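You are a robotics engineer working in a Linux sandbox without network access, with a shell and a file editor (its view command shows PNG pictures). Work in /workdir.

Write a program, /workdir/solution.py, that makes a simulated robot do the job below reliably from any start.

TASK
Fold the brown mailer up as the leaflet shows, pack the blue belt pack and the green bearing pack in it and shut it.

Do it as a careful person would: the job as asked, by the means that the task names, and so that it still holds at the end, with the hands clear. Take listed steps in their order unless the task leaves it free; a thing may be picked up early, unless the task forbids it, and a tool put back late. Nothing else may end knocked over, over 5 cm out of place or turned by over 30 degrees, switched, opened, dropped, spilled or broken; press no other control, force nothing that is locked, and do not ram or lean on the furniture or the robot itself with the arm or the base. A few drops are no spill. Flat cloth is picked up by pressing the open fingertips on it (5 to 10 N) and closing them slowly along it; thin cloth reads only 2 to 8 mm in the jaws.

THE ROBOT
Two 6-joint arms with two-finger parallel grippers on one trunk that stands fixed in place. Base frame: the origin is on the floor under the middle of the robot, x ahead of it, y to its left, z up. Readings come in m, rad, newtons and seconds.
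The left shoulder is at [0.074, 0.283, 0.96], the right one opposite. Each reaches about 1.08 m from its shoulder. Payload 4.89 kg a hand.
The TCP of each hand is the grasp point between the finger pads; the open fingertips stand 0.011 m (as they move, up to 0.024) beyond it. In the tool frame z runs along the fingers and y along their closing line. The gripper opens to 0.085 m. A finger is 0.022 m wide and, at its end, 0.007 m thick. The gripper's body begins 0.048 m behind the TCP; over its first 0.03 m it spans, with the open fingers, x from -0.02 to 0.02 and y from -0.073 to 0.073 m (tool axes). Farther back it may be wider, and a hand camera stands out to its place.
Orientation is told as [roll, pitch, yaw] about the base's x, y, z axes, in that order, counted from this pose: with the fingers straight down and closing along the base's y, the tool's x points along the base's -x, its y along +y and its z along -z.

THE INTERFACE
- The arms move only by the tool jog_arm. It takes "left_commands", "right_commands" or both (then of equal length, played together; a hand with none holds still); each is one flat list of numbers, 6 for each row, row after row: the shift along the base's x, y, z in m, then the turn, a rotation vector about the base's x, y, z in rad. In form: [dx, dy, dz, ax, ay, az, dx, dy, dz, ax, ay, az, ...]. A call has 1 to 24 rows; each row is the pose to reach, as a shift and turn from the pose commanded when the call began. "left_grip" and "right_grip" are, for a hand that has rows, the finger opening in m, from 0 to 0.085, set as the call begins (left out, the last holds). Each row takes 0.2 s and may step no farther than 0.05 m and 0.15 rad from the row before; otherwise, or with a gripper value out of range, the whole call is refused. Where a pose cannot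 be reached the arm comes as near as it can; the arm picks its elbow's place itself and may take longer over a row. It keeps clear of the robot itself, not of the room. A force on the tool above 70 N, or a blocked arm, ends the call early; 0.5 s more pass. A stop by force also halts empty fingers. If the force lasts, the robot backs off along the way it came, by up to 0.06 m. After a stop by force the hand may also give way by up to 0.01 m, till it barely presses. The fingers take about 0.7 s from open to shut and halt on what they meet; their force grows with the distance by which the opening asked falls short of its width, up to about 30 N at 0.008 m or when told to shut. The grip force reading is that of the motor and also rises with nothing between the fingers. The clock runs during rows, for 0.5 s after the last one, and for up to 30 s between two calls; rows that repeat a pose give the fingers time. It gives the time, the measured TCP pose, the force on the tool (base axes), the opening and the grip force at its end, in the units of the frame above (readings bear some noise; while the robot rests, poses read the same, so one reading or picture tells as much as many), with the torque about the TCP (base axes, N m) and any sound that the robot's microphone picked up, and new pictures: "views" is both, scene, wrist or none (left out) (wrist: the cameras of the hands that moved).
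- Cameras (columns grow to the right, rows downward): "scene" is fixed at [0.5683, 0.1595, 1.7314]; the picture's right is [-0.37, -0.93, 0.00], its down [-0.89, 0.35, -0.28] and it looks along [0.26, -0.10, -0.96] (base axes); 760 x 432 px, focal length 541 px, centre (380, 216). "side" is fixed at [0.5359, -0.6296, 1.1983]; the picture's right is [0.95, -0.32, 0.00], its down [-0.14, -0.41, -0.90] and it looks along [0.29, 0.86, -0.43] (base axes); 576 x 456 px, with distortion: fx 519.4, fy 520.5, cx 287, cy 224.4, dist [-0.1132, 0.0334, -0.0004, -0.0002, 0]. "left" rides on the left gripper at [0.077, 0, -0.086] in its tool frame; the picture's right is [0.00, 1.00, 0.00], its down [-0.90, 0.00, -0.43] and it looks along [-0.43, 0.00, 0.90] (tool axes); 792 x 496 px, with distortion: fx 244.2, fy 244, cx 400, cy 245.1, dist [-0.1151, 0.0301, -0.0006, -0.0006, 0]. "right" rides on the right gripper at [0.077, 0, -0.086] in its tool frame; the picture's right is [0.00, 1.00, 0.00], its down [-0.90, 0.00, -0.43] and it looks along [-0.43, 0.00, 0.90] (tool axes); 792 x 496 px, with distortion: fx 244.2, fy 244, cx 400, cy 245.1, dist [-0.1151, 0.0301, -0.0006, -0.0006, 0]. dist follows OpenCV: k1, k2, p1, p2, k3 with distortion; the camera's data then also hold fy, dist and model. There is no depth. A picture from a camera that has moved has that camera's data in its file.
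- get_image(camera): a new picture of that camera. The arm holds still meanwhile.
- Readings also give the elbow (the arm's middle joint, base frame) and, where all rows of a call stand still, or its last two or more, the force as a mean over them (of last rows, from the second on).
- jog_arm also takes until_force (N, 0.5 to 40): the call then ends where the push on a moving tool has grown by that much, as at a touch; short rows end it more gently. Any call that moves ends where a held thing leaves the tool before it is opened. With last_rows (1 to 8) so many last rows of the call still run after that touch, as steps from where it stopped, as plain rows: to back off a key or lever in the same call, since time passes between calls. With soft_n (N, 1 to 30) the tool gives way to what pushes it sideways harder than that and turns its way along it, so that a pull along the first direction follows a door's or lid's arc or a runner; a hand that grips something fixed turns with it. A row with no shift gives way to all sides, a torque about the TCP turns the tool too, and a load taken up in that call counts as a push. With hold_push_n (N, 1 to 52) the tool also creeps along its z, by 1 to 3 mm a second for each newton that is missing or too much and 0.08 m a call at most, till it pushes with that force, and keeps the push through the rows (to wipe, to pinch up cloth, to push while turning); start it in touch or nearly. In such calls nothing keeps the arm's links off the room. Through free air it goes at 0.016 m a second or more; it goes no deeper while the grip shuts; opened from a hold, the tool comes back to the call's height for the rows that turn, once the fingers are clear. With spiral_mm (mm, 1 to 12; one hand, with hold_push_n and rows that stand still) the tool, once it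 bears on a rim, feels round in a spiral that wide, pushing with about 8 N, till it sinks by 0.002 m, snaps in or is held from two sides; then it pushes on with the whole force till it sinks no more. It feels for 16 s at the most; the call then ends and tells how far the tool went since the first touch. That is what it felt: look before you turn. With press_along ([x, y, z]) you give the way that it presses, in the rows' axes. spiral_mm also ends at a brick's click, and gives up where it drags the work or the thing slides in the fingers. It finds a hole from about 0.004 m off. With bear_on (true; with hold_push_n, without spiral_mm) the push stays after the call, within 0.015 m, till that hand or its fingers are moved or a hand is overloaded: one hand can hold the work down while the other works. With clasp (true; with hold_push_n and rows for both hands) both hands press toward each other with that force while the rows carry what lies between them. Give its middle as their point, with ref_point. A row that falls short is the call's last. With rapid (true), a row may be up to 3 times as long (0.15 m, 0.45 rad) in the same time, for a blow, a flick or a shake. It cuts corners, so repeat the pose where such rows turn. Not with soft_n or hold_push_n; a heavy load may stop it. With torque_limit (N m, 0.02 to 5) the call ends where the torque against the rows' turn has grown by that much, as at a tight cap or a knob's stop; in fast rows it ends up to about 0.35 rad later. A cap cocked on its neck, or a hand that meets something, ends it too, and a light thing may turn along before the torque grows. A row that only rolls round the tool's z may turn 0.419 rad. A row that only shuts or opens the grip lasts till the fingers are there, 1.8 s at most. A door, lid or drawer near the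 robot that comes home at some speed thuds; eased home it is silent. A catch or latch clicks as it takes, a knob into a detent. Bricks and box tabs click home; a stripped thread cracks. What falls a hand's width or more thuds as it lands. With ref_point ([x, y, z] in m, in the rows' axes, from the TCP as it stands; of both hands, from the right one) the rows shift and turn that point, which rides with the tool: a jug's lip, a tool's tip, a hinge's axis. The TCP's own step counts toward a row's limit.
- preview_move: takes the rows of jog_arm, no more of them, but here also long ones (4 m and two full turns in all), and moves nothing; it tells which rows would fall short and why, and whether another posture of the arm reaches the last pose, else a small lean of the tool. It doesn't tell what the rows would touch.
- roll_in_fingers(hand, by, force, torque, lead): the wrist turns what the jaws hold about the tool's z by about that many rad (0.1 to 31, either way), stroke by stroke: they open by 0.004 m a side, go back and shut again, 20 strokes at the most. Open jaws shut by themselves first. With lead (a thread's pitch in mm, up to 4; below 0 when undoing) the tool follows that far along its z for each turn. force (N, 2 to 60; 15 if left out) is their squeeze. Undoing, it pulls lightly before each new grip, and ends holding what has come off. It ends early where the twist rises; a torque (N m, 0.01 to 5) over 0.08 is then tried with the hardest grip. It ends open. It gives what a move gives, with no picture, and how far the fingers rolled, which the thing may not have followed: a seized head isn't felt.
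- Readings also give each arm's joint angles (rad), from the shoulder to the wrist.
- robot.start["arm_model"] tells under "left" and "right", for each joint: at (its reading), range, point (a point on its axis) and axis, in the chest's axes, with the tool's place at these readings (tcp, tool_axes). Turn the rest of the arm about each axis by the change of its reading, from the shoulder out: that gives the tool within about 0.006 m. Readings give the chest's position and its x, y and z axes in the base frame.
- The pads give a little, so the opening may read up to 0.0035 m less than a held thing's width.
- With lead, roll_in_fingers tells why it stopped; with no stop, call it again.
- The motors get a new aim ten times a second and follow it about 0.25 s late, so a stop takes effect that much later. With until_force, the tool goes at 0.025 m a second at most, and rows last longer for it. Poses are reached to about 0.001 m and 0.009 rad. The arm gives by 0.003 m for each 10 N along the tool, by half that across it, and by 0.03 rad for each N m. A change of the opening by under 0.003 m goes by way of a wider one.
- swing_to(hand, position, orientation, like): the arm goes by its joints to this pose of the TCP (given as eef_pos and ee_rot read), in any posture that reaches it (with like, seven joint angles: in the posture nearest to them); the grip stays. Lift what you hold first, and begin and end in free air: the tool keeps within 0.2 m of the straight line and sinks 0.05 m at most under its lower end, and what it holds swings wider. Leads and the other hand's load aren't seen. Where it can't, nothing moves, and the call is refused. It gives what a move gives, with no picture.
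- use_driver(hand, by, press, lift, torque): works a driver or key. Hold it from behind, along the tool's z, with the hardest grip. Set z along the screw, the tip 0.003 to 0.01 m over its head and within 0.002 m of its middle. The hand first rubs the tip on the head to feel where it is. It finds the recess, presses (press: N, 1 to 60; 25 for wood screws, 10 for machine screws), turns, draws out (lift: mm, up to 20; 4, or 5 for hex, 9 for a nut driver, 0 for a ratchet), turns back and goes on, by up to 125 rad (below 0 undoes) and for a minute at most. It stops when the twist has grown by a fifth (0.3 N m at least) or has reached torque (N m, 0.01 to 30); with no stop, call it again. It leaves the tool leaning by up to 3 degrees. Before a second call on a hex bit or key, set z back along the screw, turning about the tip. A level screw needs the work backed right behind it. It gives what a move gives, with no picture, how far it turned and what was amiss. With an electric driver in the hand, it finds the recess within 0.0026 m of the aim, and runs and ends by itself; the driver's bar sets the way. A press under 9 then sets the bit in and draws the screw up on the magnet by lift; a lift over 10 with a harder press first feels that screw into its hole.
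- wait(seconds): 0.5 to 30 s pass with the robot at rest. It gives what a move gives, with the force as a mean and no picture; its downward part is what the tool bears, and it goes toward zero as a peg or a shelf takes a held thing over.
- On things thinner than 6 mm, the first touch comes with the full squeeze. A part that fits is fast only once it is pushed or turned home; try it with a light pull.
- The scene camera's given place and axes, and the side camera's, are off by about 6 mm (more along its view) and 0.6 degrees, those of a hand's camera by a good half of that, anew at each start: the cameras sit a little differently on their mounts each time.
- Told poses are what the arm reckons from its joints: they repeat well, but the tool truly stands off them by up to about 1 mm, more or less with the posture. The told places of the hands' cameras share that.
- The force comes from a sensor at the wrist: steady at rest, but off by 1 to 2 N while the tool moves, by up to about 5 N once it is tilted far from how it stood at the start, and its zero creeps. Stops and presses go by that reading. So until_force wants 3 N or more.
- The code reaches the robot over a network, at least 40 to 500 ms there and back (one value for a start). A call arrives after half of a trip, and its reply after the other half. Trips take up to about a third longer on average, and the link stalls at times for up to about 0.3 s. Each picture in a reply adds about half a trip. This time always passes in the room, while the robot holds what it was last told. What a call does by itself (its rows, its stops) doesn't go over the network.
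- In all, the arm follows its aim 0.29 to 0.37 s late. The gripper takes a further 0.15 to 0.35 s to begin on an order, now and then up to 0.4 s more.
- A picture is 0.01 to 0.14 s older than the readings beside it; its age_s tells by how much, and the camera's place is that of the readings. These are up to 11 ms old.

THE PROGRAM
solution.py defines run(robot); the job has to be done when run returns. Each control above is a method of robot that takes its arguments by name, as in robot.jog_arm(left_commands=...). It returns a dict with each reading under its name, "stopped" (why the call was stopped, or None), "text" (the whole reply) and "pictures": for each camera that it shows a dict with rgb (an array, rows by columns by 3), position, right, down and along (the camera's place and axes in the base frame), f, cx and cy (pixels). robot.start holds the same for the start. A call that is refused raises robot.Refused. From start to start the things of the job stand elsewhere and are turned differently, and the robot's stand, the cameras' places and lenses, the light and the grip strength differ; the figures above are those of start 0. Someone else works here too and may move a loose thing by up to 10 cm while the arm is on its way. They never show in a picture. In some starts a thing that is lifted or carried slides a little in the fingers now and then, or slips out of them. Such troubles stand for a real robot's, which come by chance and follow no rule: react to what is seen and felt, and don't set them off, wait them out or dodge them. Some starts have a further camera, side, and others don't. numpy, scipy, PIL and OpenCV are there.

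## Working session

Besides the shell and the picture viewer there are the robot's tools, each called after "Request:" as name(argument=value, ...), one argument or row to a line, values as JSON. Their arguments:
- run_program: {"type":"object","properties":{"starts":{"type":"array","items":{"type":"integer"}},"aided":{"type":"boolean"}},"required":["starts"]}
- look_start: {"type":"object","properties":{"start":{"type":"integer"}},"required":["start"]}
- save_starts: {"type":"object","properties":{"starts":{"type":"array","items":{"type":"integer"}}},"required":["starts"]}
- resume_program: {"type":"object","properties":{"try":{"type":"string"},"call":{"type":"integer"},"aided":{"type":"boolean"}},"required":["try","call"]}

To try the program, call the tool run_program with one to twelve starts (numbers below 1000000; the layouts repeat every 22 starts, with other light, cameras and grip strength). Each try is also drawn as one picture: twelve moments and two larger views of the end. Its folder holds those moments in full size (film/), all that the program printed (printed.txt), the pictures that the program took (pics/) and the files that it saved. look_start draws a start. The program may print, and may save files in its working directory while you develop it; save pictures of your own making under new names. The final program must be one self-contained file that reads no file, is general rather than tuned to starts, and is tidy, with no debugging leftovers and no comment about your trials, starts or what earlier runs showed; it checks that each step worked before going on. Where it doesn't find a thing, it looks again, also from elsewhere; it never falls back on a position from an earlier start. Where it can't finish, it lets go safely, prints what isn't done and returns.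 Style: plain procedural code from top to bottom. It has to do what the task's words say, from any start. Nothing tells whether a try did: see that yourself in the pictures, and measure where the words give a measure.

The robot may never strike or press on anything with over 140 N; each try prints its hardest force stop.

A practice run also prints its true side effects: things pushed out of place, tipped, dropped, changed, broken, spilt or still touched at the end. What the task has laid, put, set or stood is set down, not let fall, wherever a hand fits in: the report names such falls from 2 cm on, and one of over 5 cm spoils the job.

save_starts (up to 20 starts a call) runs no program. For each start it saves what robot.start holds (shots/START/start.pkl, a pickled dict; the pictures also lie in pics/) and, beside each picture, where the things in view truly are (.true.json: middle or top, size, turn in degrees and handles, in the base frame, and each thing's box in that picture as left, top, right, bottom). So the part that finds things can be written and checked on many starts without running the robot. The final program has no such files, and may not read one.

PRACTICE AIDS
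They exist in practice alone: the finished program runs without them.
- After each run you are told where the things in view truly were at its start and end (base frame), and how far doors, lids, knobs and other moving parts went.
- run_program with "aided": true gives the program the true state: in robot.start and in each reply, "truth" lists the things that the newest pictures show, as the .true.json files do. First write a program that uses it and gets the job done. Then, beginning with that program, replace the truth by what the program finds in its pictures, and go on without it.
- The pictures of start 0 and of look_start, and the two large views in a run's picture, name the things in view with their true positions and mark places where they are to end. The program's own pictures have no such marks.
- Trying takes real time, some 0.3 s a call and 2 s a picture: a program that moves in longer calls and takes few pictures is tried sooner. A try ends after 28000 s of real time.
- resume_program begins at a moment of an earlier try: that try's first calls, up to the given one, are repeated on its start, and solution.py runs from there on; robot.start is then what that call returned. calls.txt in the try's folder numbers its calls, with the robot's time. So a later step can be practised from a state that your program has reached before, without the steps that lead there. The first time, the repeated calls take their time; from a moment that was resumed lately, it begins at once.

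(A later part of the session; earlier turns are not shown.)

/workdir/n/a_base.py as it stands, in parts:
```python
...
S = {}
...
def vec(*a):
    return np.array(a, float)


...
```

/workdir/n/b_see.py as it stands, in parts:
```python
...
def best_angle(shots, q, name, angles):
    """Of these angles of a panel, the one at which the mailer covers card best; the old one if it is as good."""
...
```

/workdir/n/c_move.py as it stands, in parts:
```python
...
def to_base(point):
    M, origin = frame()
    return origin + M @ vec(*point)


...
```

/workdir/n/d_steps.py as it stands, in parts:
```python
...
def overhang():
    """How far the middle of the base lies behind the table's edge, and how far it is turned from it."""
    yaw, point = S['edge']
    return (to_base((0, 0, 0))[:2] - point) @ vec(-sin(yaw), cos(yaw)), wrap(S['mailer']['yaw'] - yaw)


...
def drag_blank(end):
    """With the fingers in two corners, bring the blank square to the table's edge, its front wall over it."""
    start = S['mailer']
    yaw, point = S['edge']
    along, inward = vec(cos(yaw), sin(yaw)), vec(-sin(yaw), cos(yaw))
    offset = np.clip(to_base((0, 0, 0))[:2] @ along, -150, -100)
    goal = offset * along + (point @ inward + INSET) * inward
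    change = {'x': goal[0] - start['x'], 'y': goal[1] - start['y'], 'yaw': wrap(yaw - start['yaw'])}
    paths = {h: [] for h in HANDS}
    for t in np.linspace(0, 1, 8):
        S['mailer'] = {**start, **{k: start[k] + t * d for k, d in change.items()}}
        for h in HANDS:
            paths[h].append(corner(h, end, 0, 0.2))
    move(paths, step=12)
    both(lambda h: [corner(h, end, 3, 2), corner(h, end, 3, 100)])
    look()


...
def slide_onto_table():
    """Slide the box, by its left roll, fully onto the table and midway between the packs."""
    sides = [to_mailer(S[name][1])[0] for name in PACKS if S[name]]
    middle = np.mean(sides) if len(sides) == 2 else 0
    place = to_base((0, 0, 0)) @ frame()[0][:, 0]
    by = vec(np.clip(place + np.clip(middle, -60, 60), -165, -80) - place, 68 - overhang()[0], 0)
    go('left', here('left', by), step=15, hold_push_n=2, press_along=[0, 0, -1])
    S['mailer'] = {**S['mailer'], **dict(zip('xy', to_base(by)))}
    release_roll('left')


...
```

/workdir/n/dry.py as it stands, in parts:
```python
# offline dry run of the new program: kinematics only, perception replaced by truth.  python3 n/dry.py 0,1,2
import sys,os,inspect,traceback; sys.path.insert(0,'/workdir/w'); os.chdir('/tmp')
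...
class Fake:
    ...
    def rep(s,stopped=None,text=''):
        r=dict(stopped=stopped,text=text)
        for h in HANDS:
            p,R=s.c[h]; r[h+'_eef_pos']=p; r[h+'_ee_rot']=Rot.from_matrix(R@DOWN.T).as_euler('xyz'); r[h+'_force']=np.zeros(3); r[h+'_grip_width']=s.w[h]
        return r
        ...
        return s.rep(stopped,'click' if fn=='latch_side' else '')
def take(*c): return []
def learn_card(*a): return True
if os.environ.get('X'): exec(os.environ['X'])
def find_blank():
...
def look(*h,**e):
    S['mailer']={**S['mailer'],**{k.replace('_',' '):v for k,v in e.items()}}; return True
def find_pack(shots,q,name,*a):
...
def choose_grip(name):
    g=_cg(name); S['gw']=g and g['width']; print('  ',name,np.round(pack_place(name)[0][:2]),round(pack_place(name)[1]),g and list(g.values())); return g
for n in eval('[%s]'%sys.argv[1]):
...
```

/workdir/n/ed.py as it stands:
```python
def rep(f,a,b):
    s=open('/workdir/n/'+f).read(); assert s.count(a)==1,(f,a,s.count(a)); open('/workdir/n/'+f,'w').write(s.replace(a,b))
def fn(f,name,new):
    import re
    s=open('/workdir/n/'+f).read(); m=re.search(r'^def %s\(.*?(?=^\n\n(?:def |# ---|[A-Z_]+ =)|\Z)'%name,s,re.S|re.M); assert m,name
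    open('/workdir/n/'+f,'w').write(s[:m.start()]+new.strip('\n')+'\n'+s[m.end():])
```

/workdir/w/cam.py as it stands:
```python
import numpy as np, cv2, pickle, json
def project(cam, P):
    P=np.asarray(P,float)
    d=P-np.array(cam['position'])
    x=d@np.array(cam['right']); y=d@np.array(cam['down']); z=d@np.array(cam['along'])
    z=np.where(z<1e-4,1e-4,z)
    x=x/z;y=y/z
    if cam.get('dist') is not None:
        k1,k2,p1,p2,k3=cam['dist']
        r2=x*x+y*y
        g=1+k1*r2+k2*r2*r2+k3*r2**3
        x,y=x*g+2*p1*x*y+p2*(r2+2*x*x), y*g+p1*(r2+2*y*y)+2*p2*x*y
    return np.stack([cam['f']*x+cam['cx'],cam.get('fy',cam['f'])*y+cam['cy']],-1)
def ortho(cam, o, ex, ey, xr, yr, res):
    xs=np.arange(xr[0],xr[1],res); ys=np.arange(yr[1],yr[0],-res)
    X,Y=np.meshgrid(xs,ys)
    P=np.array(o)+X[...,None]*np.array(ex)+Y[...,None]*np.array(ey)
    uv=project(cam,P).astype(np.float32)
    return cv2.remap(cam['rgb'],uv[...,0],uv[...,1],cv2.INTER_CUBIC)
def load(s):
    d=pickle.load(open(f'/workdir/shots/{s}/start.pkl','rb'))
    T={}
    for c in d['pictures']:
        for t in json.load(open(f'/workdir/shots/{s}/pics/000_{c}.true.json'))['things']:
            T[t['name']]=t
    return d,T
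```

```bash
cd /workdir && python3 - <<'E'
exec(open('/workdir/n/ed.py').read())
D='d_steps.py'
rep(D,"    offset = np.clip(to_base((0, 0, 0))[:2] @ along, -150, -100)\n","    offset = CX if abs(yaw) < 45 else np.clip(to_base((0, 0, 0))[:2] @ along, -150, -100)\n")
rep(D,"    by = vec(np.clip(place + np.clip(middle, -60, 60), -165, -80) - place, 68 - overhang()[0], 0)\n","    by = vec(np.clip(place + np.clip(middle, -60, 60), -165, -80) - place, 68 - overhang()[0], 0)\n    if abs(S['edge'][0]) < 45:\n        by[0] = 0\n")
s=open('n/dry.py').read()
s=s.replace("def take(*c): return []","def take(*c): return []\ndef best_angle(*a): return 90\n").replace("    S['mailer']={**S['mailer'],**{k.replace","    S['shots']=[]; S['mailer']={**S['mailer'],**{k.replace")
s=s.replace("list(g.values()))","[v if isinstance(v,str) else round(v) for v in g.values()])")
open('n/dry.py','w').write(s)
E
(for c in 420 480; do X="CX=$c" python3 n/dry.py 12; done > /tmp/d1.txt 2>&1 &  for c in 540 600; do X="CX=$c" python3 n/dry.py 12; done > /tmp/d2.txt 2>&1; wait); cat /tmp/d1.txt /tmp/d2.txt
```

```text
START 12
   blue [-87. 146.] -10 ['left', -180, 15, 0, 41, 45, 0, -10, 0]
   blue [-265.   32.] -10 ['left', -180, 0, 0, 0, 45, 0, -10, 1]
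   green [378. 237.] -20 ['right', -90, 41, 0, 0, 75, 0, -20, 0]
   green [225.  25.] -20 ['right', -90, 0, 0, 0, 75, 0, -20, 1]
The mailer is folded, packed and shut.
  t 470 calls 197
     drag_blank l beam=0.01
     raise_back_wall l far=271.95 limit=0.00 low=0.05 beam=-0.04
     hold_base l beam=-0.02
     raise_front_wall r arm=0.01
     fold_ear r far=78.32 elbow=0.03 arm=0.01
     bend_wing r far=55.96 elbow=0.03
     free_base l arm=0.02 beam=-0.02
     fold_ear l far=27.74 limit=0.00 arm=-0.00 beam=-0.04
     lift_side l arm=-0.06 beam=-0.04
     right_walls l far=32.18 beam=-0.04
     lean_lid_back l arm=-0.00 beam=-0.02
     wrap_side l far=68.40 limit=0.00 beam=-0.04
     latch_side l arm=-0.03
     latch_side r arm=-0.04
     free_ears r arm=-0.04
     lift_side r arm=0.01
     wrap_side r far=28.35 elbow=0.03 arm=-0.06
     release_roll r arm=-0.03
     release_roll l beam=-0.02
     pick_up l far=20.05 beam=-0.04
     carry l far=132.36 beam=-0.04
     push_blue_back l arm=0.01 beam=-0.02
     take_lid l beam=-0.01
     crease_wings r beam=-0.03
     crease_flap l arm=-0.08 beam=-0.02
     shut_lid l arm=0.01 beam=-0.02
START 12
   blue [-147.  146.] -10 ['left', -180, 0, 0, 41, 45, 0, -10, 0]
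   blue [-265.   32.] -10 ['left', -180, 0, 0, 0, 45, 0, -10, 1]
   green [318. 237.] -20 ['right', -90, 41, 0, 0, 75, 0, -20, 0]
   green [225.  25.] -20 ['right', -90, 0, 0, 0, 75, 0, -20, 1]
The mailer is folded, packed and shut.
  t 467 calls 197
     drag_blank l beam=0.03
     raise_back_wall l far=213.82 limit=0.00 low=0.06 beam=-0.04
     raise_front_wall r arm=0.01
     fold_ear r far=105.74 elbow=0.03 arm=0.01
     bend_wing r far=81.48 elbow=0.03
     free_base l arm=0.01
     hold_base r far=35.39 elbow=0.03
     fold_ear l far=12.60 limit=0.09 arm=-0.01 beam=-0.04
     lift_side l arm=-0.06 beam=0.00
     right_walls l far=16.25 arm=0.01 beam=-0.04
     lean_lid_back l arm=-0.01
     wrap_side l far=12.23 limit=0.00 beam=-0.04
     latch_side l arm=-0.04
     latch_side r arm=-0.04
     free_ears r arm=-0.04
     lift_side r arm=0.00
     wrap_side r far=66.56 elbow=0.03 arm=-0.06
     release_roll r arm=-0.03
     pick_up l beam=-0.03
     carry l beam=-0.03
     push_blue_back l arm=0.01
     carry r arm=0.02
     crease_wings r beam=0.01
     crease_flap l arm=-0.08
     shut_lid l arm=0.00
START 12
   blue [-207.  146.] -10 ['left', -180, 0, 0, 0, 45, 0, -10, 1]
   green [258. 237.] -20 ['right', -90, 41, 0, 0, 75, 0, -20, 0]
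   green [225.  25.] -20 ['right', -90, 0, 0, 0, 75, 0, -20, 1]
The mailer is folded, packed and shut.
  t 447 calls 188
     raise_back_wall l far=146.50 limit=0.00 low=0.05 beam=-0.04
     raise_front_wall r arm=0.01
     fold_ear r far=145.25 elbow=0.03 arm=0.01
     bend_wing r far=112.02 elbow=0.03
     free_base l arm=0.01
     hold_base r far=70.11 elbow=0.03 arm=0.02
     fold_ear l arm=-0.01 beam=-0.04
     lift_side l arm=-0.07 beam=-0.01
     right_walls l arm=0.01 beam=-0.04
     lean_lid_back l arm=-0.01
     wrap_side l beam=-0.04
     latch_side l arm=-0.04
     latch_side r arm=-0.05
     free_ears r arm=-0.05
     lift_side r arm=0.00
     wrap_side r far=91.74 elbow=0.03 arm=-0.08
     release_roll r arm=-0.04
     release_roll l arm=0.01
     pick_up l beam=0.01
     carry l beam=0.01
     push_blue_back l arm=0.00
     pick_up r arm=-0.00
     carry r arm=0.00
     crease_flap l arm=-0.08
     shut_lid l arm=-0.00
START 12
   blue [-267.  146.] -10 ['left', -180, 0, 0, 0, 45, 0, -10, 1]
   green [198. 237.] -20 ['left', -90, 0, 0, 0, 75, 0, -20, 1]
The mailer is folded, packed and shut.
  t 435 calls 180
     raise_back_wall l far=89.91 limit=0.00 low=0.05 beam=-0.04
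     raise_front_wall r far=48.67 elbow=0.03 arm=0.01
     fold_ear r far=185.32 elbow=0.03 arm=-0.01
     bend_wing r far=151.17 elbow=0.03
     free_base l arm=0.02
     hold_base r far=94.17 elbow=0.03
     fold_ear l arm=-0.02 beam=-0.04
     lift_side l arm=-0.07 beam=-0.01
     right_walls l arm=0.01 beam=-0.04
     lean_lid_back l arm=-0.01
     wrap_side l beam=-0.04
     latch_side l arm=-0.04
     latch_side r arm=-0.05
     free_ears r arm=-0.05
     lift_side r arm=-0.00
     wrap_side r far=133.65 elbow=0.03 arm=-0.03
     release_roll r arm=-0.04
     release_roll l arm=-0.02
     pick_up l beam=0.01
     carry l arm=0.01 beam=0.02
     push_blue_back l arm=-0.00
     hold_box r far=45.57 elbow=0.03
     crease_flap l arm=-0.07
     free_box r far=44.77 elbow=0.03
     shut_lid l arm=-0.01
```

```bash
cd /workdir && python3 - <<'E'
exec(open('/workdir/n/ed.py').read())
D='d_steps.py'
rep(D,"    offset = CX if abs(yaw) < 45 else np.clip(","    offset = np.clip(")
rep(D,"    if abs(S['edge'][0]) < 45:\n        by[0] = 0\n","")
E
python3 n/dry.py 19 && ./mk watch=hold_ears,bend_wing,shut_lid
```

```text
START 19
   blue [-239.  286.] 16 ['left', -180, 0, 0, 0, 45, 0, 16, 1]
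   green [239. 376.] -56 ['right', 0, 25, 0, 24, 40, 0, -56, 0]
   green [238.   6.] -56 ['right', -90, 0, 0, 0, 75, 0, -56, 1]
The mailer is folded, packed and shut.
  t 449 calls 188
     raise_back_wall r beam=0.00
     raise_front_wall r arm=0.01 beam=0.00
     fold_ear r arm=0.01
     fold_ear l arm=0.01
UNDEFINED _AID in jog_arm
UNDEFINED _AID in _look
```

Request:
run_program(
  starts=[1,2,4,5,6,7,8,15,16,18,19,21],
  aided=true,
)

```text
start 1: the program ran to its end; ended at 210 s after 103 calls; force stops 0; side effects: none; picture: runs/042_start1/film.png
truly, at the start (base frame, m): brown mailer middle [0.741, 0.135, 0.741], turned -93.0 degrees; blue belt pack middle [0.956, 0.346, 0.748], turned -83.0 degrees; brown mailer inside top [0.745, 0.135, 0.743], turned -93.0 degrees; green bearing pack middle [0.829, -0.112, 0.748], turned -158.0 degrees; brown mailer left front ear middle [0.664, 0.255, 0.741], turned to -0.0 degrees (shut 90.0, open 0.0); brown mailer left inner wall middle [0.752, 0.322, 0.741], turned to 0.0 degrees (shut 90.0, open 0.0); brown mailer left wall top middle [0.75, 0.29, 0.741], turned to 0.0 degrees (shut 90.0, open 0.0); brown mailer left outer wall middle [0.748, 0.258, 0.741], turned to -0.0 degrees (shut 90.0, open 0.0); brown mailer front wall middle [0.656, 0.14, 0.741], turned to 0.0 degrees (shut 90.0, open 0.0); brown mailer right inner wall middle [0.731, -0.051, 0.741], turned to 0.0 degrees (shut 90.0, open 0.0); brown mailer left back ear middle [0.832, 0.245, 0.741], turned to 0.0 degrees (shut 90.0, open 0.0); purple dusting nozzle middle [0.902, -0.355, 0.779], turned -90.0 degrees; green cloth middle [0.738, -0.449, 0.755], its own corners [[0.784, -0.405, 0.741], [0.672, -0.436, 0.741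], [0.655, -0.507, 0.741], [0.863, -0.476, 0.741]], 30% lying open; brown mailer right wall top middle [0.733, -0.019, 0.741], turned to 0.0 degrees (shut 90.0, open 0.0); brown mailer right outer wall middle [0.734, 0.013, 0.741], turned to -0.0 degrees (shut 90.0, open 0.0); brown mailer right front ear middle [0.651, 0.025, 0.741], turned to -0.0 degrees (shut 90.0, open 0.0)
truly, at the end (base frame, m): brown mailer middle [0.636, 0.137, 0.741], turned -89.0 degrees; blue belt pack middle [0.956, 0.346, 0.748], turned -83.0 degrees; brown mailer inside top [0.64, 0.137, 0.743], turned -89.0 degrees; green bearing pack middle [0.829, -0.112, 0.748], turned -158.0 degrees; brown mailer right front ear middle [0.599, 0.042, 0.774], turned to 81.0 degrees (shut 90.0, open 0.0); brown mailer left inner wall middle [0.634, 0.298, 0.804], turned to 16.4 degrees (shut 90.0, open 0.0); brown mailer left front ear middle [0.597, 0.229, 0.774], turned to 82.9 degrees (shut 90.0, open 0.0); brown mailer left wall top middle [0.634, 0.279, 0.779], turned to 1.2 degrees (shut 90.0, open 0.0); brown mailer front wall middle [0.574, 0.136, 0.77], turned to 78.0 degrees (shut 90.0, open 0.0); brown mailer right back ear middle [0.683, 0.044, 0.777], turned to 81.7 degrees (shut 90.0, open 0.0); brown mailer left outer wall middle [0.635, 0.253, 0.759], turned to 37.0 degrees (shut 90.0, open 0.0); brown mailer right outer wall middle [0.638, 0.014, 0.742], turned to 0.3 degrees (shut 90.0, open 0.0); brown mailer left back ear middle [0.681, 0.231, 0.777], turned to 80.7 degrees (shut 90.0, open 0.0); brown mailer right wall top middle [0.638, -0.018, 0.742], turned to 0.1 degrees (shut 90.0, open 0.0); brown mailer right inner wall middle [0.639, -0.05, 0.742], turned to -0.0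 degrees (shut 90.0, open 0.0); brown mailer back wall middle [0.705, 0.138, 0.768], turned to 65.6 degrees (shut 90.0, open 0.0)
truly, parts that move: brown mailer left front ear turns from 90 (shut) to 0 (open) degrees: -0 at the start, -18.2 to 160.4 on the way, 82.9 at the end; brown mailer left inner wall turns from 90 (shut) to 0 (open) degrees: 0 at the start, 0 to 37.7 on the way, 16.4 at the end; brown mailer left wall top turns from 90 (shut) to 0 (open) degrees: 0 at the start, 0 to 14.5 on the way, 1.2 at the end; brown mailer left outer wall turns from 90 (shut) to 0 (open) degrees: -0 at the start, -0 to 80.4 on the way, 37 at the end; brown mailer front wall turns from 90 (shut) to 0 (open) degrees: 0 at the start, -0.7 to 141.7 on the way, 78 at the end; brown mailer right inner wall turns from 90 (shut) to 0 (open) degrees: 0 at the start, 0 to 0 on the way, -0 at the end; brown mailer left back ear turns from 90 (shut) to 0 (open) degrees: 0 at the start, -18.3 to 157.1 on the way, 80.7 at the end; brown mailer right wall top turns from 90 (shut) to 0 (open) degrees: 0 at the start, 0 to 0.1 on the way, 0.1 at the end
Not done, the mailer is not packed and shut: the left inner wall is caught on its way down.

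start 2: the program ran to its end; ended at 500 s after 264 calls; force stops 0; side effects: none; picture: runs/042_start2/film.png
truly, at the start (base frame, m): brown mailer middle [0.746, 0.159, 0.741], turned -106.0 degrees; blue belt pack middle [0.927, 0.406, 0.748], turned -30.0 degrees; brown mailer inside top [0.75, 0.158, 0.743], turned -106.0 degrees; green bearing pack middle [0.954, -0.094, 0.748], turned 153.0 degrees; brown mailer right inner wall middle [0.696, -0.021, 0.741], turned to 0.0 degrees (shut 90.0, open 0.0); brown mailer right wall top middle [0.704, 0.009, 0.741], turned to 0.0 degrees (shut 90.0, open 0.0); brown mailer right outer wall middle [0.713, 0.041, 0.741], turned to -0.0 degrees (shut 90.0, open 0.0); brown mailer right front ear middle [0.634, 0.071, 0.741], turned to -0.0 degrees (shut 90.0, open 0.0); brown mailer right back ear middle [0.796, 0.025, 0.741], turned to 0.0 degrees (shut 90.0, open 0.0); purple dusting nozzle middle [0.902, -0.305, 0.779], turned -90.0 degrees; green cloth middle [0.738, -0.399, 0.755], its own corners [[0.784, -0.355, 0.741], [0.672, -0.386, 0.741], [0.655, -0.457, 0.741], [0.863, -0.426, 0.741]], 30% lying open; brown mailer right lid wing middle [0.882, 0.013, 0.741], turned to 0.0 degrees (shut 90.0, open 0.0); white narrow nozzle middle [0.902, -0.395, 0.782], turned -90.0 degrees; brown mailer front wall middle [0.664, 0.182, 0.741], turned to 0.0 degrees (shut 90.0, open 0.0); brown mailer back wall middle [0.829, 0.136, 0.741], turned to -0.0 degrees (shut 90.0, open 0.0); black slim nozzle middle [0.997, -0.305, 0.815], turned -90.0 degrees
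truly, at the end (base frame, m): brown mailer middle [0.67, 0.218, 0.741], turned -58.0 degrees; blue belt pack middle [0.694, 0.234, 0.751], turned -58.0 degrees; brown mailer inside top [0.674, 0.22, 0.743], turned -58.0 degrees; green bearing pack middle [0.655, 0.206, 0.751], turned 123.0 degrees; brown mailer right wall top middle [0.718, 0.141, 0.799], turned to 92.3 degrees (shut 90.0, open 0.0); brown mailer left wall top middle [0.623, 0.295, 0.8], turned to 87.8 degrees (shut 90.0, open 0.0); brown mailer right lid wing middle [0.714, 0.148, 0.776], turned to 89.2 degrees (shut 90.0, open 0.0); brown mailer right outer wall middle [0.72, 0.139, 0.771], turned to 89.5 degrees (shut 90.0, open 0.0); brown mailer right front ear middle [0.689, 0.123, 0.771], turned to 89.5 degrees (shut 90.0, open 0.0); brown mailer right inner wall middle [0.716, 0.145, 0.771], turned to 87.0 degrees (shut 90.0, open 0.0); brown mailer left outer wall middle [0.621, 0.297, 0.771], turned to 89.5 degrees (shut 90.0, open 0.0); brown mailer left lid wing middle [0.627, 0.287, 0.776], turned to 91.0 degrees (shut 90.0, open 0.0); brown mailer left inner wall middle [0.625, 0.291, 0.771], turned to 91.5 degrees (shut 90.0, open 0.0); brown mailer left front ear middle [0.594, 0.276, 0.771], turned to 89.4 degrees (shut 90.0, open 0.0); brown mailer right back ear middle [0.744, 0.158, 0.769], turned to 89.5 degrees (shut 90.0, open 0.0); brown mailer left back ear middle [0.649, 0.311, 0.769], turned to 89.5 degrees (shut 90.0, open 0.0)
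truly, parts that move: brown mailer right inner wall turns from 90 (shut) to 0 (open) degrees: 0 at the start, 0 to 109 on the way, 87 at the end; brown mailer right wall top turns from 90 (shut) to 0 (open) degrees: 0 at the start, 0 to 96.6 on the way, 92.3 at the end; brown mailer right outer wall turns from 90 (shut) to 0 (open) degrees: -0 at the start, -0 to 90.4 on the way, 89.5 at the end; brown mailer right front ear turns from 90 (shut) to 0 (open) degrees: -0 at the start, -22.3 to 155.5 on the way, 89.5 at the end; brown mailer right back ear turns from 90 (shut) to 0 (open) degrees: 0 at the start, -15.5 to 160.1 on the way, 89.5 at the end; brown mailer right lid wing turns from 90 (shut) to 0 (open) degrees: 0 at the start, 0 to 172 on the way, 89.2 at the end; brown mailer front wall turns from 90 (shut) to 0 (open) degrees: 0 at the start, -0.9 to 143.3 on the way, 84.7 at the end; brown mailer back wall turns from 90 (shut) to 0 (open) degrees: -0 at the start, -0.4 to 142.3 on the way, 91.3 at the end
Not done, the mailer is not packed and shut: the lid's left wing is outside.

start 4: the program ran to its end; ended at 490 s after 243 calls; force stops 0; side effects: none; picture: runs/042_start4/film.png
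truly, at the start (base frame, m): brown mailer middle [0.764, 0.074, 0.741], turned -125.0 degrees; blue belt pack middle [0.756, 0.306, 0.748], turned -144.0 degrees; brown mailer inside top [0.767, 0.072, 0.743], turned -125.0 degrees; green bearing pack middle [0.841, -0.225, 0.748], turned -141.0 degrees; brown mailer right inner wall middle [0.656, -0.078, 0.741], turned to 0.0 degrees (shut 90.0, open 0.0); brown mailer right wall top middle [0.675, -0.052, 0.741], turned to 0.0 degrees (shut 90.0, open 0.0); brown mailer right back ear middle [0.767, -0.068, 0.741], turned to 0.0 degrees (shut 90.0, open 0.0); purple dusting nozzle middle [0.902, -0.355, 0.779], turned -90.0 degrees; brown mailer left front ear middle [0.762, 0.217, 0.741], turned to -0.0 degrees (shut 90.0, open 0.0); green cloth middle [0.738, -0.449, 0.755], its own corners [[0.784, -0.405, 0.741], [0.672, -0.436, 0.741], [0.655, -0.507, 0.741], [0.863, -0.476, 0.741]], 30% lying open; brown mailer right lid wing middle [0.844, -0.108, 0.741], turned to 0.0 degrees (shut 90.0, open 0.0); brown mailer right outer wall middle [0.693, -0.026, 0.741], turned to -0.0 degrees (shut 90.0, open 0.0); brown mailer left inner wall middle [0.872, 0.227, 0.741], turned to 0.0 degrees (shut 90.0, open 0.0); brown mailer left wall top middle [0.853, 0.201, 0.741], turned to 0.0 degrees (shut 90.0, open 0.0); brown mailer left outer wall middle [0.835, 0.174, 0.741], turned to -0.0 degrees (shut 90.0, open 0.0); brown mailer right front ear middle [0.629, 0.029, 0.741], turned to -0.0 degrees (shut 90.0, open 0.0)
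truly, at the end (base frame, m): brown mailer middle [0.677, 0.072, 0.741], turned -90.0 degrees; blue belt pack middle [0.706, 0.072, 0.751], turned -90.0 degrees; brown mailer inside top [0.681, 0.072, 0.743], turned -90.0 degrees; green bearing pack middle [0.655, 0.072, 0.751], turned -89.0 degrees; brown mailer left wall top middle [0.676, 0.162, 0.799], turned to 91.5 degrees (shut 90.0, open 0.0); brown mailer right wall top middle [0.678, -0.018, 0.799], turned to 92.5 degrees (shut 90.0, open 0.0); brown mailer left outer wall middle [0.676, 0.166, 0.771], turned to 89.5 degrees (shut 90.0, open 0.0); brown mailer right outer wall middle [0.678, -0.021, 0.771], turned to 89.5 degrees (shut 90.0, open 0.0); brown mailer left lid wing middle [0.677, 0.154, 0.776], turned to 91.1 degrees (shut 90.0, open 0.0); brown mailer left inner wall middle [0.676, 0.159, 0.771], turned to 87.8 degrees (shut 90.0, open 0.0); brown mailer right lid wing middle [0.678, -0.01, 0.776], turned to 89.5 degrees (shut 90.0, open 0.0); brown mailer left back ear middle [0.707, 0.163, 0.769], turned to 89.5 degrees (shut 90.0, open 0.0); brown mailer left front ear middle [0.642, 0.162, 0.771], turned to 89.5 degrees (shut 90.0, open 0.0); brown mailer right front ear middle [0.644, -0.018, 0.771], turned to 89.5 degrees (shut 90.0, open 0.0); brown mailer right inner wall middle [0.678, -0.014, 0.771], turned to 86.8 degrees (shut 90.0, open 0.0); brown mailer right back ear middle [0.709, -0.018, 0.769], turned to 89.5 degrees (shut 90.0, open 0.0)
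truly, parts that move: brown mailer right inner wall turns from 90 (shut) to 0 (open) degrees: 0 at the start, 0 to 108.7 on the way, 86.8 at the end; brown mailer right wall top turns from 90 (shut) to 0 (open) degrees: 0 at the start, 0 to 98.3 on the way, 92.5 at the end; brown mailer right back ear turns from 90 (shut) to 0 (open) degrees: 0 at the start, -16.7 to 159.1 on the way, 89.5 at the end; brown mailer left front ear turns from 90 (shut) to 0 (open) degrees: -0 at the start, -13.8 to 160.4 on the way, 89.5 at the end; brown mailer right lid wing turns from 90 (shut) to 0 (open) degrees: 0 at the start, 0 to 172 on the way, 89.5 at the end; brown mailer right outer wall turns from 90 (shut) to 0 (open) degrees: -0 at the start, -0.1 to 90.4 on the way, 89.5 at the end; brown mailer left inner wall turns from 90 (shut) to 0 (open) degrees: 0 at the start, 0 to 110.2 on the way, 87.8 at the end; brown mailer left wall top turns from 90 (shut) to 0 (open) degrees: 0 at the start, 0 to 93.8 on the way, 91.5 at the end
The mailer is folded, packed and shut.

start 5: the program ran to its end; ended at 497 s after 244 calls; force stops 0; side effects: none; picture: runs/042_start5/film.png
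truly, at the start (base frame, m): brown mailer middle [0.722, 0.198, 0.741], turned -109.0 degrees; blue belt pack middle [0.972, 0.399, 0.748], turned 59.0 degrees; brown mailer inside top [0.725, 0.197, 0.743], turned -109.0 degrees; green bearing pack middle [0.895, -0.048, 0.748], turned -104.0 degrees; brown mailer left front ear middle [0.681, 0.335, 0.741], turned to -0.0 degrees (shut 90.0, open 0.0); brown mailer left inner wall middle [0.784, 0.374, 0.741], turned to 0.0 degrees (shut 90.0, open 0.0); brown mailer left wall top middle [0.773, 0.345, 0.741], turned to 0.0 degrees (shut 90.0, open 0.0); brown mailer left outer wall middle [0.762, 0.314, 0.741], turned to -0.0 degrees (shut 90.0, open 0.0); brown mailer front wall middle [0.641, 0.227, 0.741], turned to 0.0 degrees (shut 90.0, open 0.0); brown mailer left back ear middle [0.839, 0.279, 0.741], turned to 0.0 degrees (shut 90.0, open 0.0); yellow duster middle [0.854, -0.522, 0.757], its own corners [[0.92, -0.575, 0.741], [0.813, -0.579, 0.749], [0.746, -0.57, 0.749], [0.915, -0.373, 0.741]], 38% lying open; brown mailer back wall middle [0.802, 0.17, 0.741], turned to -0.0 degrees (shut 90.0, open 0.0); brown mailer left lid wing middle [0.917, 0.239, 0.741], turned to 0.0 degrees (shut 90.0, open 0.0); green cloth middle [0.738, -0.299, 0.755], its own corners [[0.784, -0.255, 0.741], [0.672, -0.286, 0.741], [0.655, -0.357, 0.741], [0.863, -0.326, 0.741]], 30% lying open; brown mailer right front ear middle [0.604, 0.118, 0.741], turned to -0.0 degrees (shut 90.0, open 0.0)
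truly, at the end (base frame, m): brown mailer middle [0.675, 0.145, 0.741], turned -87.0 degrees; blue belt pack middle [0.703, 0.149, 0.751], turned 92.0 degrees; green bearing pack middle [0.656, 0.146, 0.751], turned -87.0 degrees; brown mailer left wall top middle [0.671, 0.235, 0.8], turned to 86.5 degrees (shut 90.0, open 0.0); brown mailer right wall top middle [0.679, 0.055, 0.8], turned to 89.2 degrees (shut 90.0, open 0.0); brown mailer left outer wall middle [0.67, 0.238, 0.771], turned to 89.5 degrees (shut 90.0, open 0.0); brown mailer right outer wall middle [0.679, 0.051, 0.771], turned to 89.5 degrees (shut 90.0, open 0.0); brown mailer left lid wing middle [0.671, 0.227, 0.776], turned to 89.7 degrees (shut 90.0, open 0.0); brown mailer left back ear middle [0.701, 0.236, 0.769], turned to 89.5 degrees (shut 90.0, open 0.0); brown mailer left inner wall middle [0.671, 0.231, 0.771], turned to 92.8 degrees (shut 90.0, open 0.0); brown mailer right front ear middle [0.645, 0.053, 0.772], turned to 89.4 degrees (shut 90.0, open 0.0); brown mailer right lid wing middle [0.679, 0.063, 0.776], turned to 89.7 degrees (shut 90.0, open 0.0); brown mailer right inner wall middle [0.679, 0.058, 0.771], turned to 90.1 degrees (shut 90.0, open 0.0); brown mailer left front ear middle [0.636, 0.233, 0.772], turned to 89.4 degrees (shut 90.0, open 0.0); brown mailer right back ear middle [0.71, 0.056, 0.769], turned to 89.5 degrees (shut 90.0, open 0.0); brown mailer lid middle [0.675, 0.145, 0.797], turned to 91.0 degrees (shut 90.0, open 0.0)
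truly, parts that move: brown mailer left front ear turns from 90 (shut) to 0 (open) degrees: -0 at the start, -18.7 to 160.8 on the way, 89.4 at the end; brown mailer left inner wall turns from 90 (shut) to 0 (open) degrees: 0 at the start, 0 to 117.9 on the way, 92.8 at the end; brown mailer left wall top turns from 90 (shut) to 0 (open) degrees: 0 at the start, 0 to 88.8 on the way, 86.5 at the end; brown mailer left outer wall turns from 90 (shut) to 0 (open) degrees: -0 at the start, -0 to 90.5 on the way, 89.5 at the end; brown mailer front wall turns from 90 (shut) to 0 (open) degrees: 0 at the start, -0.8 to 141.9 on the way, 84.2 at the end; brown mailer left back ear turns from 90 (shut) to 0 (open) degrees: 0 at the start, -17.8 to 156.9 on the way, 89.5 at the end; brown mailer back wall turns from 90 (shut) to 0 (open) degrees: -0 at the start, -0.3 to 143.2 on the way, 91.3 at the end; brown mailer left lid wing turns from 90 (shut) to 0 (open) degrees: 0 at the start, 0 to 172 on the way, 89.7 at the end
The mailer is folded, packed and shut.

start 6: the program ran to its end; ended at 583 s after 261 calls; force stops 0; side effects: none; picture: runs/042_start6/film.png
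truly, at the start (base frame, m): brown mailer middle [0.778, 0.12, 0.741], turned -123.0 degrees; blue belt pack middle [0.935, 0.309, 0.748], turned -29.0 degrees; brown mailer inside top [0.781, 0.118, 0.743], turned -123.0 degrees; green bearing pack middle [0.941, -0.15, 0.748], turned 115.0 degrees; brown mailer left front ear middle [0.769, 0.262, 0.741], turned to -0.0 degrees (shut 90.0, open 0.0); green cloth middle [0.738, -0.449, 0.755], its own corners [[0.784, -0.405, 0.741], [0.672, -0.436, 0.741], [0.655, -0.507, 0.741], [0.863, -0.476, 0.741]], 30% lying open; brown mailer front wall middle [0.706, 0.166, 0.741], turned to 0.0 degrees (shut 90.0, open 0.0); brown mailer left inner wall middle [0.879, 0.277, 0.741], turned to 0.0 degrees (shut 90.0, open 0.0); brown mailer left wall top middle [0.861, 0.251, 0.741], turned to 0.0 degrees (shut 90.0, open 0.0); brown mailer left outer wall middle [0.844, 0.223, 0.741], turned to -0.0 degrees (shut 90.0, open 0.0)
truly, at the end (base frame, m): brown mailer middle [0.665, 0.116, 0.741], turned -78.0 degrees; blue belt pack middle [0.69, 0.12, 0.751], turned -78.0 degrees; brown mailer inside top [0.669, 0.117, 0.743], turned -78.0 degrees; green bearing pack middle [0.645, 0.112, 0.751], turned 102.0 degrees; brown mailer left wall top middle [0.646, 0.204, 0.799], turned to 91.7 degrees (shut 90.0, open 0.0); brown mailer right wall top middle [0.684, 0.028, 0.799], turned to 92.5 degrees (shut 90.0, open 0.0); brown mailer left outer wall middle [0.645, 0.208, 0.771], turned to 89.5 degrees (shut 90.0, open 0.0); brown mailer right outer wall middle [0.684, 0.025, 0.771], turned to 89.5 degrees (shut 90.0, open 0.0); brown mailer left lid wing middle [0.648, 0.196, 0.776], turned to 91.7 degrees (shut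 90.0, open 0.0); brown mailer left inner wall middle [0.647, 0.201, 0.771], turned to 87.6 degrees (shut 90.0, open 0.0); brown mailer right lid wing middle [0.682, 0.036, 0.776], turned to 90.8 degrees (shut 90.0, open 0.0); brown mailer left back ear middle [0.676, 0.211, 0.769], turned to 89.5 degrees (shut 90.0, open 0.0); brown mailer left front ear middle [0.612, 0.197, 0.771], turned to 89.5 degrees (shut 90.0, open 0.0); brown mailer right front ear middle [0.65, 0.021, 0.771], turned to 89.5 degrees (shut 90.0, open 0.0); brown mailer right inner wall middle [0.683, 0.032, 0.771], turned to 86.8 degrees (shut 90.0, open 0.0); brown mailer right back ear middle [0.714, 0.035, 0.769], turned to 89.5 degrees (shut 90.0, open 0.0)
truly, parts that move: brown mailer left front ear turns from 90 (shut) to 0 (open) degrees: -0 at the start, -17.3 to 163.4 on the way, 89.5 at the end; brown mailer front wall turns from 90 (shut) to 0 (open) degrees: 0 at the start, -0.8 to 141.5 on the way, 84.8 at the end; brown mailer left inner wall turns from 90 (shut) to 0 (open) degrees: 0 at the start, 0 to 108.5 on the way, 87.6 at the end; brown mailer left wall top turns from 90 (shut) to 0 (open) degrees: 0 at the start, 0 to 97.7 on the way, 91.7 at the end; brown mailer left outer wall turns from 90 (shut) to 0 (open) degrees: -0 at the start, -0 to 90.3 on the way, 89.5 at the end; brown mailer right wall top turns from 90 (shut) to 0 (open) degrees: 0 at the start, 0 to 98.7 on the way, 92.5 at the end; brown mailer right inner wall turns from 90 (shut) to 0 (open) degrees: 0 at the start, 0 to 109.4 on the way, 86.8 at the end; brown mailer right outer wall turns from 90 (shut) to 0 (open) degrees: -0 at the start, -0 to 90.4 on the way, 89.5 at the end
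The mailer is folded, packed and shut.

start 7: the program ran to its end; ended at 455 s after 241 calls; force stops 0; side effects: none; picture: runs/042_start7/film.png
truly, at the start (base frame, m): brown mailer middle [0.751, 0.106, 0.741], turned -95.0 degrees; blue belt pack middle [0.933, 0.372, 0.748], turned -41.0 degrees; brown mailer inside top [0.755, 0.106, 0.743], turned -95.0 degrees; green bearing pack middle [0.914, -0.151, 0.748], turned 3.0 degrees; brown mailer right inner wall middle [0.735, -0.08, 0.741], turned to 0.0 degrees (shut 90.0, open 0.0); brown mailer left front ear middle [0.677, 0.228, 0.741], turned to -0.0 degrees (shut 90.0, open 0.0); green cloth middle [0.738, -0.399, 0.755], its own corners [[0.784, -0.355, 0.741], [0.672, -0.386, 0.741], [0.655, -0.457, 0.741], [0.863, -0.426, 0.741]], 30% lying open; brown mailer right front ear middle [0.657, -0.001, 0.741], turned to -0.0 degrees (shut 90.0, open 0.0); brown mailer right wall top middle [0.738, -0.048, 0.741], turned to 0.0 degrees (shut 90.0, open 0.0); brown mailer left inner wall middle [0.767, 0.292, 0.741], turned to 0.0 degrees (shut 90.0, open 0.0); brown mailer left wall top middle [0.764, 0.261, 0.741], turned to 0.0 degrees (shut 90.0, open 0.0); brown mailer left outer wall middle [0.761, 0.228, 0.741], turned to -0.0 degrees (shut 90.0, open 0.0); brown mailer right outer wall middle [0.74, -0.016, 0.741], turned to -0.0 degrees (shut 90.0, open 0.0); purple dusting nozzle middle [0.902, -0.305, 0.779], turned -90.0 degrees; brown mailer front wall middle [0.666, 0.114, 0.741], turned to 0.0 degrees (shut 90.0, open 0.0); brown mailer right back ear middle [0.825, -0.015, 0.741], turned to 0.0 degrees (shut 90.0, open 0.0)
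truly, at the end (base frame, m): brown mailer middle [0.681, 0.12, 0.741], turned -90.0 degrees; blue belt pack middle [0.711, 0.121, 0.751], turned -90.0 degrees; brown mailer inside top [0.685, 0.12, 0.743], turned -90.0 degrees; green bearing pack middle [0.659, 0.122, 0.751], turned 89.0 degrees; brown mailer left wall top middle [0.681, 0.211, 0.799], turned to 91.8 degrees (shut 90.0, open 0.0); brown mailer right wall top middle [0.68, 0.03, 0.799], turned to 91.2 degrees (shut 90.0, open 0.0); brown mailer right outer wall middle [0.68, 0.027, 0.771], turned to 89.5 degrees (shut 90.0, open 0.0); brown mailer left outer wall middle [0.682, 0.214, 0.771], turned to 89.5 degrees (shut 90.0, open 0.0); brown mailer left lid wing middle [0.682, 0.203, 0.776], turned to 88.9 degrees (shut 90.0, open 0.0); brown mailer right lid wing middle [0.681, 0.039, 0.776], turned to 91.2 degrees (shut 90.0, open 0.0); brown mailer right inner wall middle [0.68, 0.034, 0.771], turned to 88.1 degrees (shut 90.0, open 0.0); brown mailer left inner wall middle [0.681, 0.207, 0.771], turned to 87.4 degrees (shut 90.0, open 0.0); brown mailer right front ear middle [0.646, 0.03, 0.771], turned to 89.4 degrees (shut 90.0, open 0.0); brown mailer left back ear middle [0.712, 0.21, 0.769], turned to 89.5 degrees (shut 90.0, open 0.0); brown mailer left front ear middle [0.647, 0.211, 0.771], turned to 89.4 degrees (shut 90.0, open 0.0); brown mailer right back ear middle [0.711, 0.03, 0.769], turned to 89.5 degrees (shut 90.0, open 0.0)
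truly, parts that move: brown mailer right inner wall turns from 90 (shut) to 0 (open) degrees: 0 at the start, 0 to 108.7 on the way, 88.1 at the end; brown mailer left front ear turns from 90 (shut) to 0 (open) degrees: -0 at the start, -24.9 to 157.9 on the way, 89.4 at the end; brown mailer right front ear turns from 90 (shut) to 0 (open) degrees: -0 at the start, -24.9 to 144.6 on the way, 89.4 at the end; brown mailer right wall top turns from 90 (shut) to 0 (open) degrees: 0 at the start, 0 to 97.8 on the way, 91.2 at the end; brown mailer left inner wall turns from 90 (shut) to 0 (open) degrees: 0 at the start, 0 to 109.7 on the way, 87.4 at the end; brown mailer left wall top turns from 90 (shut) to 0 (open) degrees: 0 at the start, 0 to 94.8 on the way, 91.8 at the end; brown mailer left outer wall turns from 90 (shut) to 0 (open) degrees: -0 at the start, -0 to 90.4 on the way, 89.5 at the end; brown mailer right outer wall turns from 90 (shut) to 0 (open) degrees: -0 at the start, -0 to 90.4 on the way, 89.5 at the end
The mailer is folded, packed and shut.

start 8: the program ran to its end; ended at 496 s after 255 calls; force stops 0; side effects: none; picture: runs/042_start8/film.png
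truly, at the start (base frame, m): brown mailer middle [0.727, 0.124, 0.741], turned -66.0 degrees; blue belt pack middle [0.843, 0.401, 0.748], turned 65.0 degrees; brown mailer inside top [0.731, 0.125, 0.743], turned -66.0 degrees; green bearing pack middle [0.976, 0.019, 0.748], turned -65.0 degrees; brown mailer right front ear middle [0.696, -0.015, 0.741], turned to -0.0 degrees (shut 90.0, open 0.0); brown mailer left inner wall middle [0.652, 0.295, 0.741], turned to 0.0 degrees (shut 90.0, open 0.0); brown mailer front wall middle [0.649, 0.09, 0.741], turned to 0.0 degrees (shut 90.0, open 0.0); brown mailer left wall top middle [0.665, 0.266, 0.741], turned to 0.0 degrees (shut 90.0, open 0.0); brown mailer left front ear middle [0.604, 0.195, 0.741], turned to -0.0 degrees (shut 90.0, open 0.0); brown mailer left outer wall middle [0.678, 0.236, 0.741], turned to -0.0 degrees (shut 90.0, open 0.0); brown mailer right wall top middle [0.789, -0.018, 0.741], turned to 0.0 degrees (shut 90.0, open 0.0); brown mailer right outer wall middle [0.776, 0.011, 0.741], turned to -0.0 degrees (shut 90.0, open 0.0); brown mailer right inner wall middle [0.802, -0.047, 0.741], turned to 0.0 degrees (shut 90.0, open 0.0); green cloth middle [0.738, -0.349, 0.755], its own corners [[0.784, -0.305, 0.741], [0.672, -0.336, 0.741], [0.655, -0.407, 0.741], [0.863, -0.376, 0.741]], 30% lying open; brown mailer left back ear middle [0.758, 0.263, 0.741], turned to 0.0 degrees (shut 90.0, open 0.0); brown mailer right back ear middle [0.85, 0.052, 0.741], turned to 0.0 degrees (shut 90.0, open 0.0)
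truly, at the end (base frame, m): brown mailer middle [0.675, 0.166, 0.741], turned -89.0 degrees; blue belt pack middle [0.702, 0.164, 0.751], turned 91.0 degrees; brown mailer inside top [0.679, 0.166, 0.743], turned -89.0 degrees; green bearing pack middle [0.655, 0.165, 0.751], turned -90.0 degrees; brown mailer left wall top middle [0.673, 0.256, 0.799], turned to 91.8 degrees (shut 90.0, open 0.0); brown mailer right wall top middle [0.676, 0.076, 0.799], turned to 93.2 degrees (shut 90.0, open 0.0); brown mailer left outer wall middle [0.673, 0.26, 0.771], turned to 89.5 degrees (shut 90.0, open 0.0); brown mailer right outer wall middle [0.676, 0.073, 0.771], turned to 89.5 degrees (shut 90.0, open 0.0); brown mailer left lid wing middle [0.673, 0.248, 0.776], turned to 89.6 degrees (shut 90.0, open 0.0); brown mailer left inner wall middle [0.673, 0.252, 0.771], turned to 87.5 degrees (shut 90.0, open 0.0); brown mailer left front ear middle [0.639, 0.255, 0.771], turned to 89.5 degrees (shut 90.0, open 0.0); brown mailer right lid wing middle [0.676, 0.084, 0.776], turned to 89.7 degrees (shut 90.0, open 0.0); brown mailer left back ear middle [0.704, 0.257, 0.769], turned to 89.5 degrees (shut 90.0, open 0.0); brown mailer right inner wall middle [0.676, 0.08, 0.771], turned to 86.1 degrees (shut 90.0, open 0.0); brown mailer right front ear middle [0.642, 0.075, 0.771], turned to 89.5 degrees (shut 90.0, open 0.0); brown mailer right back ear middle [0.707, 0.077, 0.769], turned to 89.5 degrees (shut 90.0, open 0.0)
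truly, parts that move: brown mailer right front ear turns from 90 (shut) to 0 (open) degrees: -0 at the start, -21.5 to 159.3 on the way, 89.5 at the end; brown mailer left inner wall turns from 90 (shut) to 0 (open) degrees: 0 at the start, 0 to 109.3 on the way, 87.5 at the end; brown mailer front wall turns from 90 (shut) to 0 (open) degrees: 0 at the start, -0.8 to 142.9 on the way, 85 at the end; brown mailer left wall top turns from 90 (shut) to 0 (open) degrees: 0 at the start, 0 to 98.2 on the way, 91.8 at the end; brown mailer left front ear turns from 90 (shut) to 0 (open) degrees: -0 at the start, -21.5 to 161.8 on the way, 89.5 at the end; brown mailer left outer wall turns from 90 (shut) to 0 (open) degrees: -0 at the start, -0 to 90.4 on the way, 89.5 at the end; brown mailer right wall top turns from 90 (shut) to 0 (open) degrees: 0 at the start, 0 to 98.9 on the way, 93.2 at the end; brown mailer right outer wall turns from 90 (shut) to 0 (open) degrees: -0 at the start, -0 to 90.4 on the way, 89.5 at the end
The mailer is folded, packed and shut.

start 15: the program ran to its end; ended at 356 s after 171 calls; force stops 0; side effects: mailer front is still touched; mailer back is still touched; picture: runs/042_start15/film.png
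truly, at the start (base frame, m): brown mailer middle [0.736, 0.165, 0.741], turned -76.0 degrees; blue belt pack middle [0.887, 0.394, 0.748], turned 29.0 degrees; brown mailer inside top [0.74, 0.165, 0.743], turned -76.0 degrees; green bearing pack middle [0.974, -0.035, 0.748], turned 62.0 degrees; brown mailer left inner wall middle [0.691, 0.346, 0.741], turned to 0.0 degrees (shut 90.0, open 0.0); brown mailer left wall top middle [0.699, 0.315, 0.741], turned to 0.0 degrees (shut 90.0, open 0.0); brown mailer left outer wall middle [0.707, 0.283, 0.741], turned to -0.0 degrees (shut 90.0, open 0.0); brown mailer left back ear middle [0.79, 0.296, 0.741], turned to 0.0 degrees (shut 90.0, open 0.0); brown mailer right front ear middle [0.682, 0.033, 0.741], turned to -0.0 degrees (shut 90.0, open 0.0); brown mailer left front ear middle [0.627, 0.256, 0.741], turned to -0.0 degrees (shut 90.0, open 0.0); brown mailer right inner wall middle [0.782, -0.017, 0.741], turned to 0.0 degrees (shut 90.0, open 0.0); green cloth middle [0.738, -0.349, 0.755], its own corners [[0.784, -0.305, 0.741], [0.672, -0.336, 0.741], [0.655, -0.407, 0.741], [0.863, -0.376, 0.741]], 30% lying open; brown mailer right wall top middle [0.774, 0.014, 0.741], turned to 0.0 degrees (shut 90.0, open 0.0); brown mailer left lid wing middle [0.877, 0.306, 0.741], turned to 0.0 degrees (shut 90.0, open 0.0); brown mailer right outer wall middle [0.766, 0.046, 0.741], turned to -0.0 degrees (shut 90.0, open 0.0); brown mailer back wall middle [0.819, 0.185, 0.741], turned to -0.0 degrees (shut 90.0, open 0.0)
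truly, at the end (base frame, m): brown mailer middle [0.652, 0.367, 0.997], turned -179.0 degrees; blue belt pack middle [0.656, 0.368, 1.007], turned 1.0 degrees; brown mailer inside top [0.652, 0.363, 0.999], turned -179.0 degrees; green bearing pack middle [0.974, -0.035, 0.748], turned 62.0 degrees; brown mailer front wall middle [0.651, 0.427, 1.026], turned to 82.3 degrees (shut 90.0, open 0.0); brown mailer back wall middle [0.653, 0.307, 1.026], turned to 82.3 degrees (shut 90.0, open 0.0); brown mailer left inner wall middle [0.739, 0.368, 1.029], turned to 101.2 degrees (shut 90.0, open 0.0); brown mailer right inner wall middle [0.566, 0.365, 1.028], turned to 101.0 degrees (shut 90.0, open 0.0); brown mailer left outer wall middle [0.746, 0.368, 1.027], turned to 89.6 degrees (shut 90.0, open 0.0); brown mailer right outer wall middle [0.559, 0.365, 1.027], turned to 89.6 degrees (shut 90.0, open 0.0); brown mailer left wall top middle [0.742, 0.368, 1.056], turned to 77.9 degrees (shut 90.0, open 0.0); brown mailer left back ear middle [0.743, 0.333, 1.028], turned to 90.0 degrees (shut 90.0, open 0.0); brown mailer left front ear middle [0.741, 0.404, 1.028], turned to 90.0 degrees (shut 90.0, open 0.0); brown mailer right wall top middle [0.562, 0.365, 1.056], turned to 78.1 degrees (shut 90.0, open 0.0); brown mailer right back ear middle [0.563, 0.33, 1.028], turned to 90.0 degrees (shut 90.0, open 0.0); brown mailer right front ear middle [0.562, 0.401, 1.028], turned to 90.0 degrees (shut 90.0, open 0.0)
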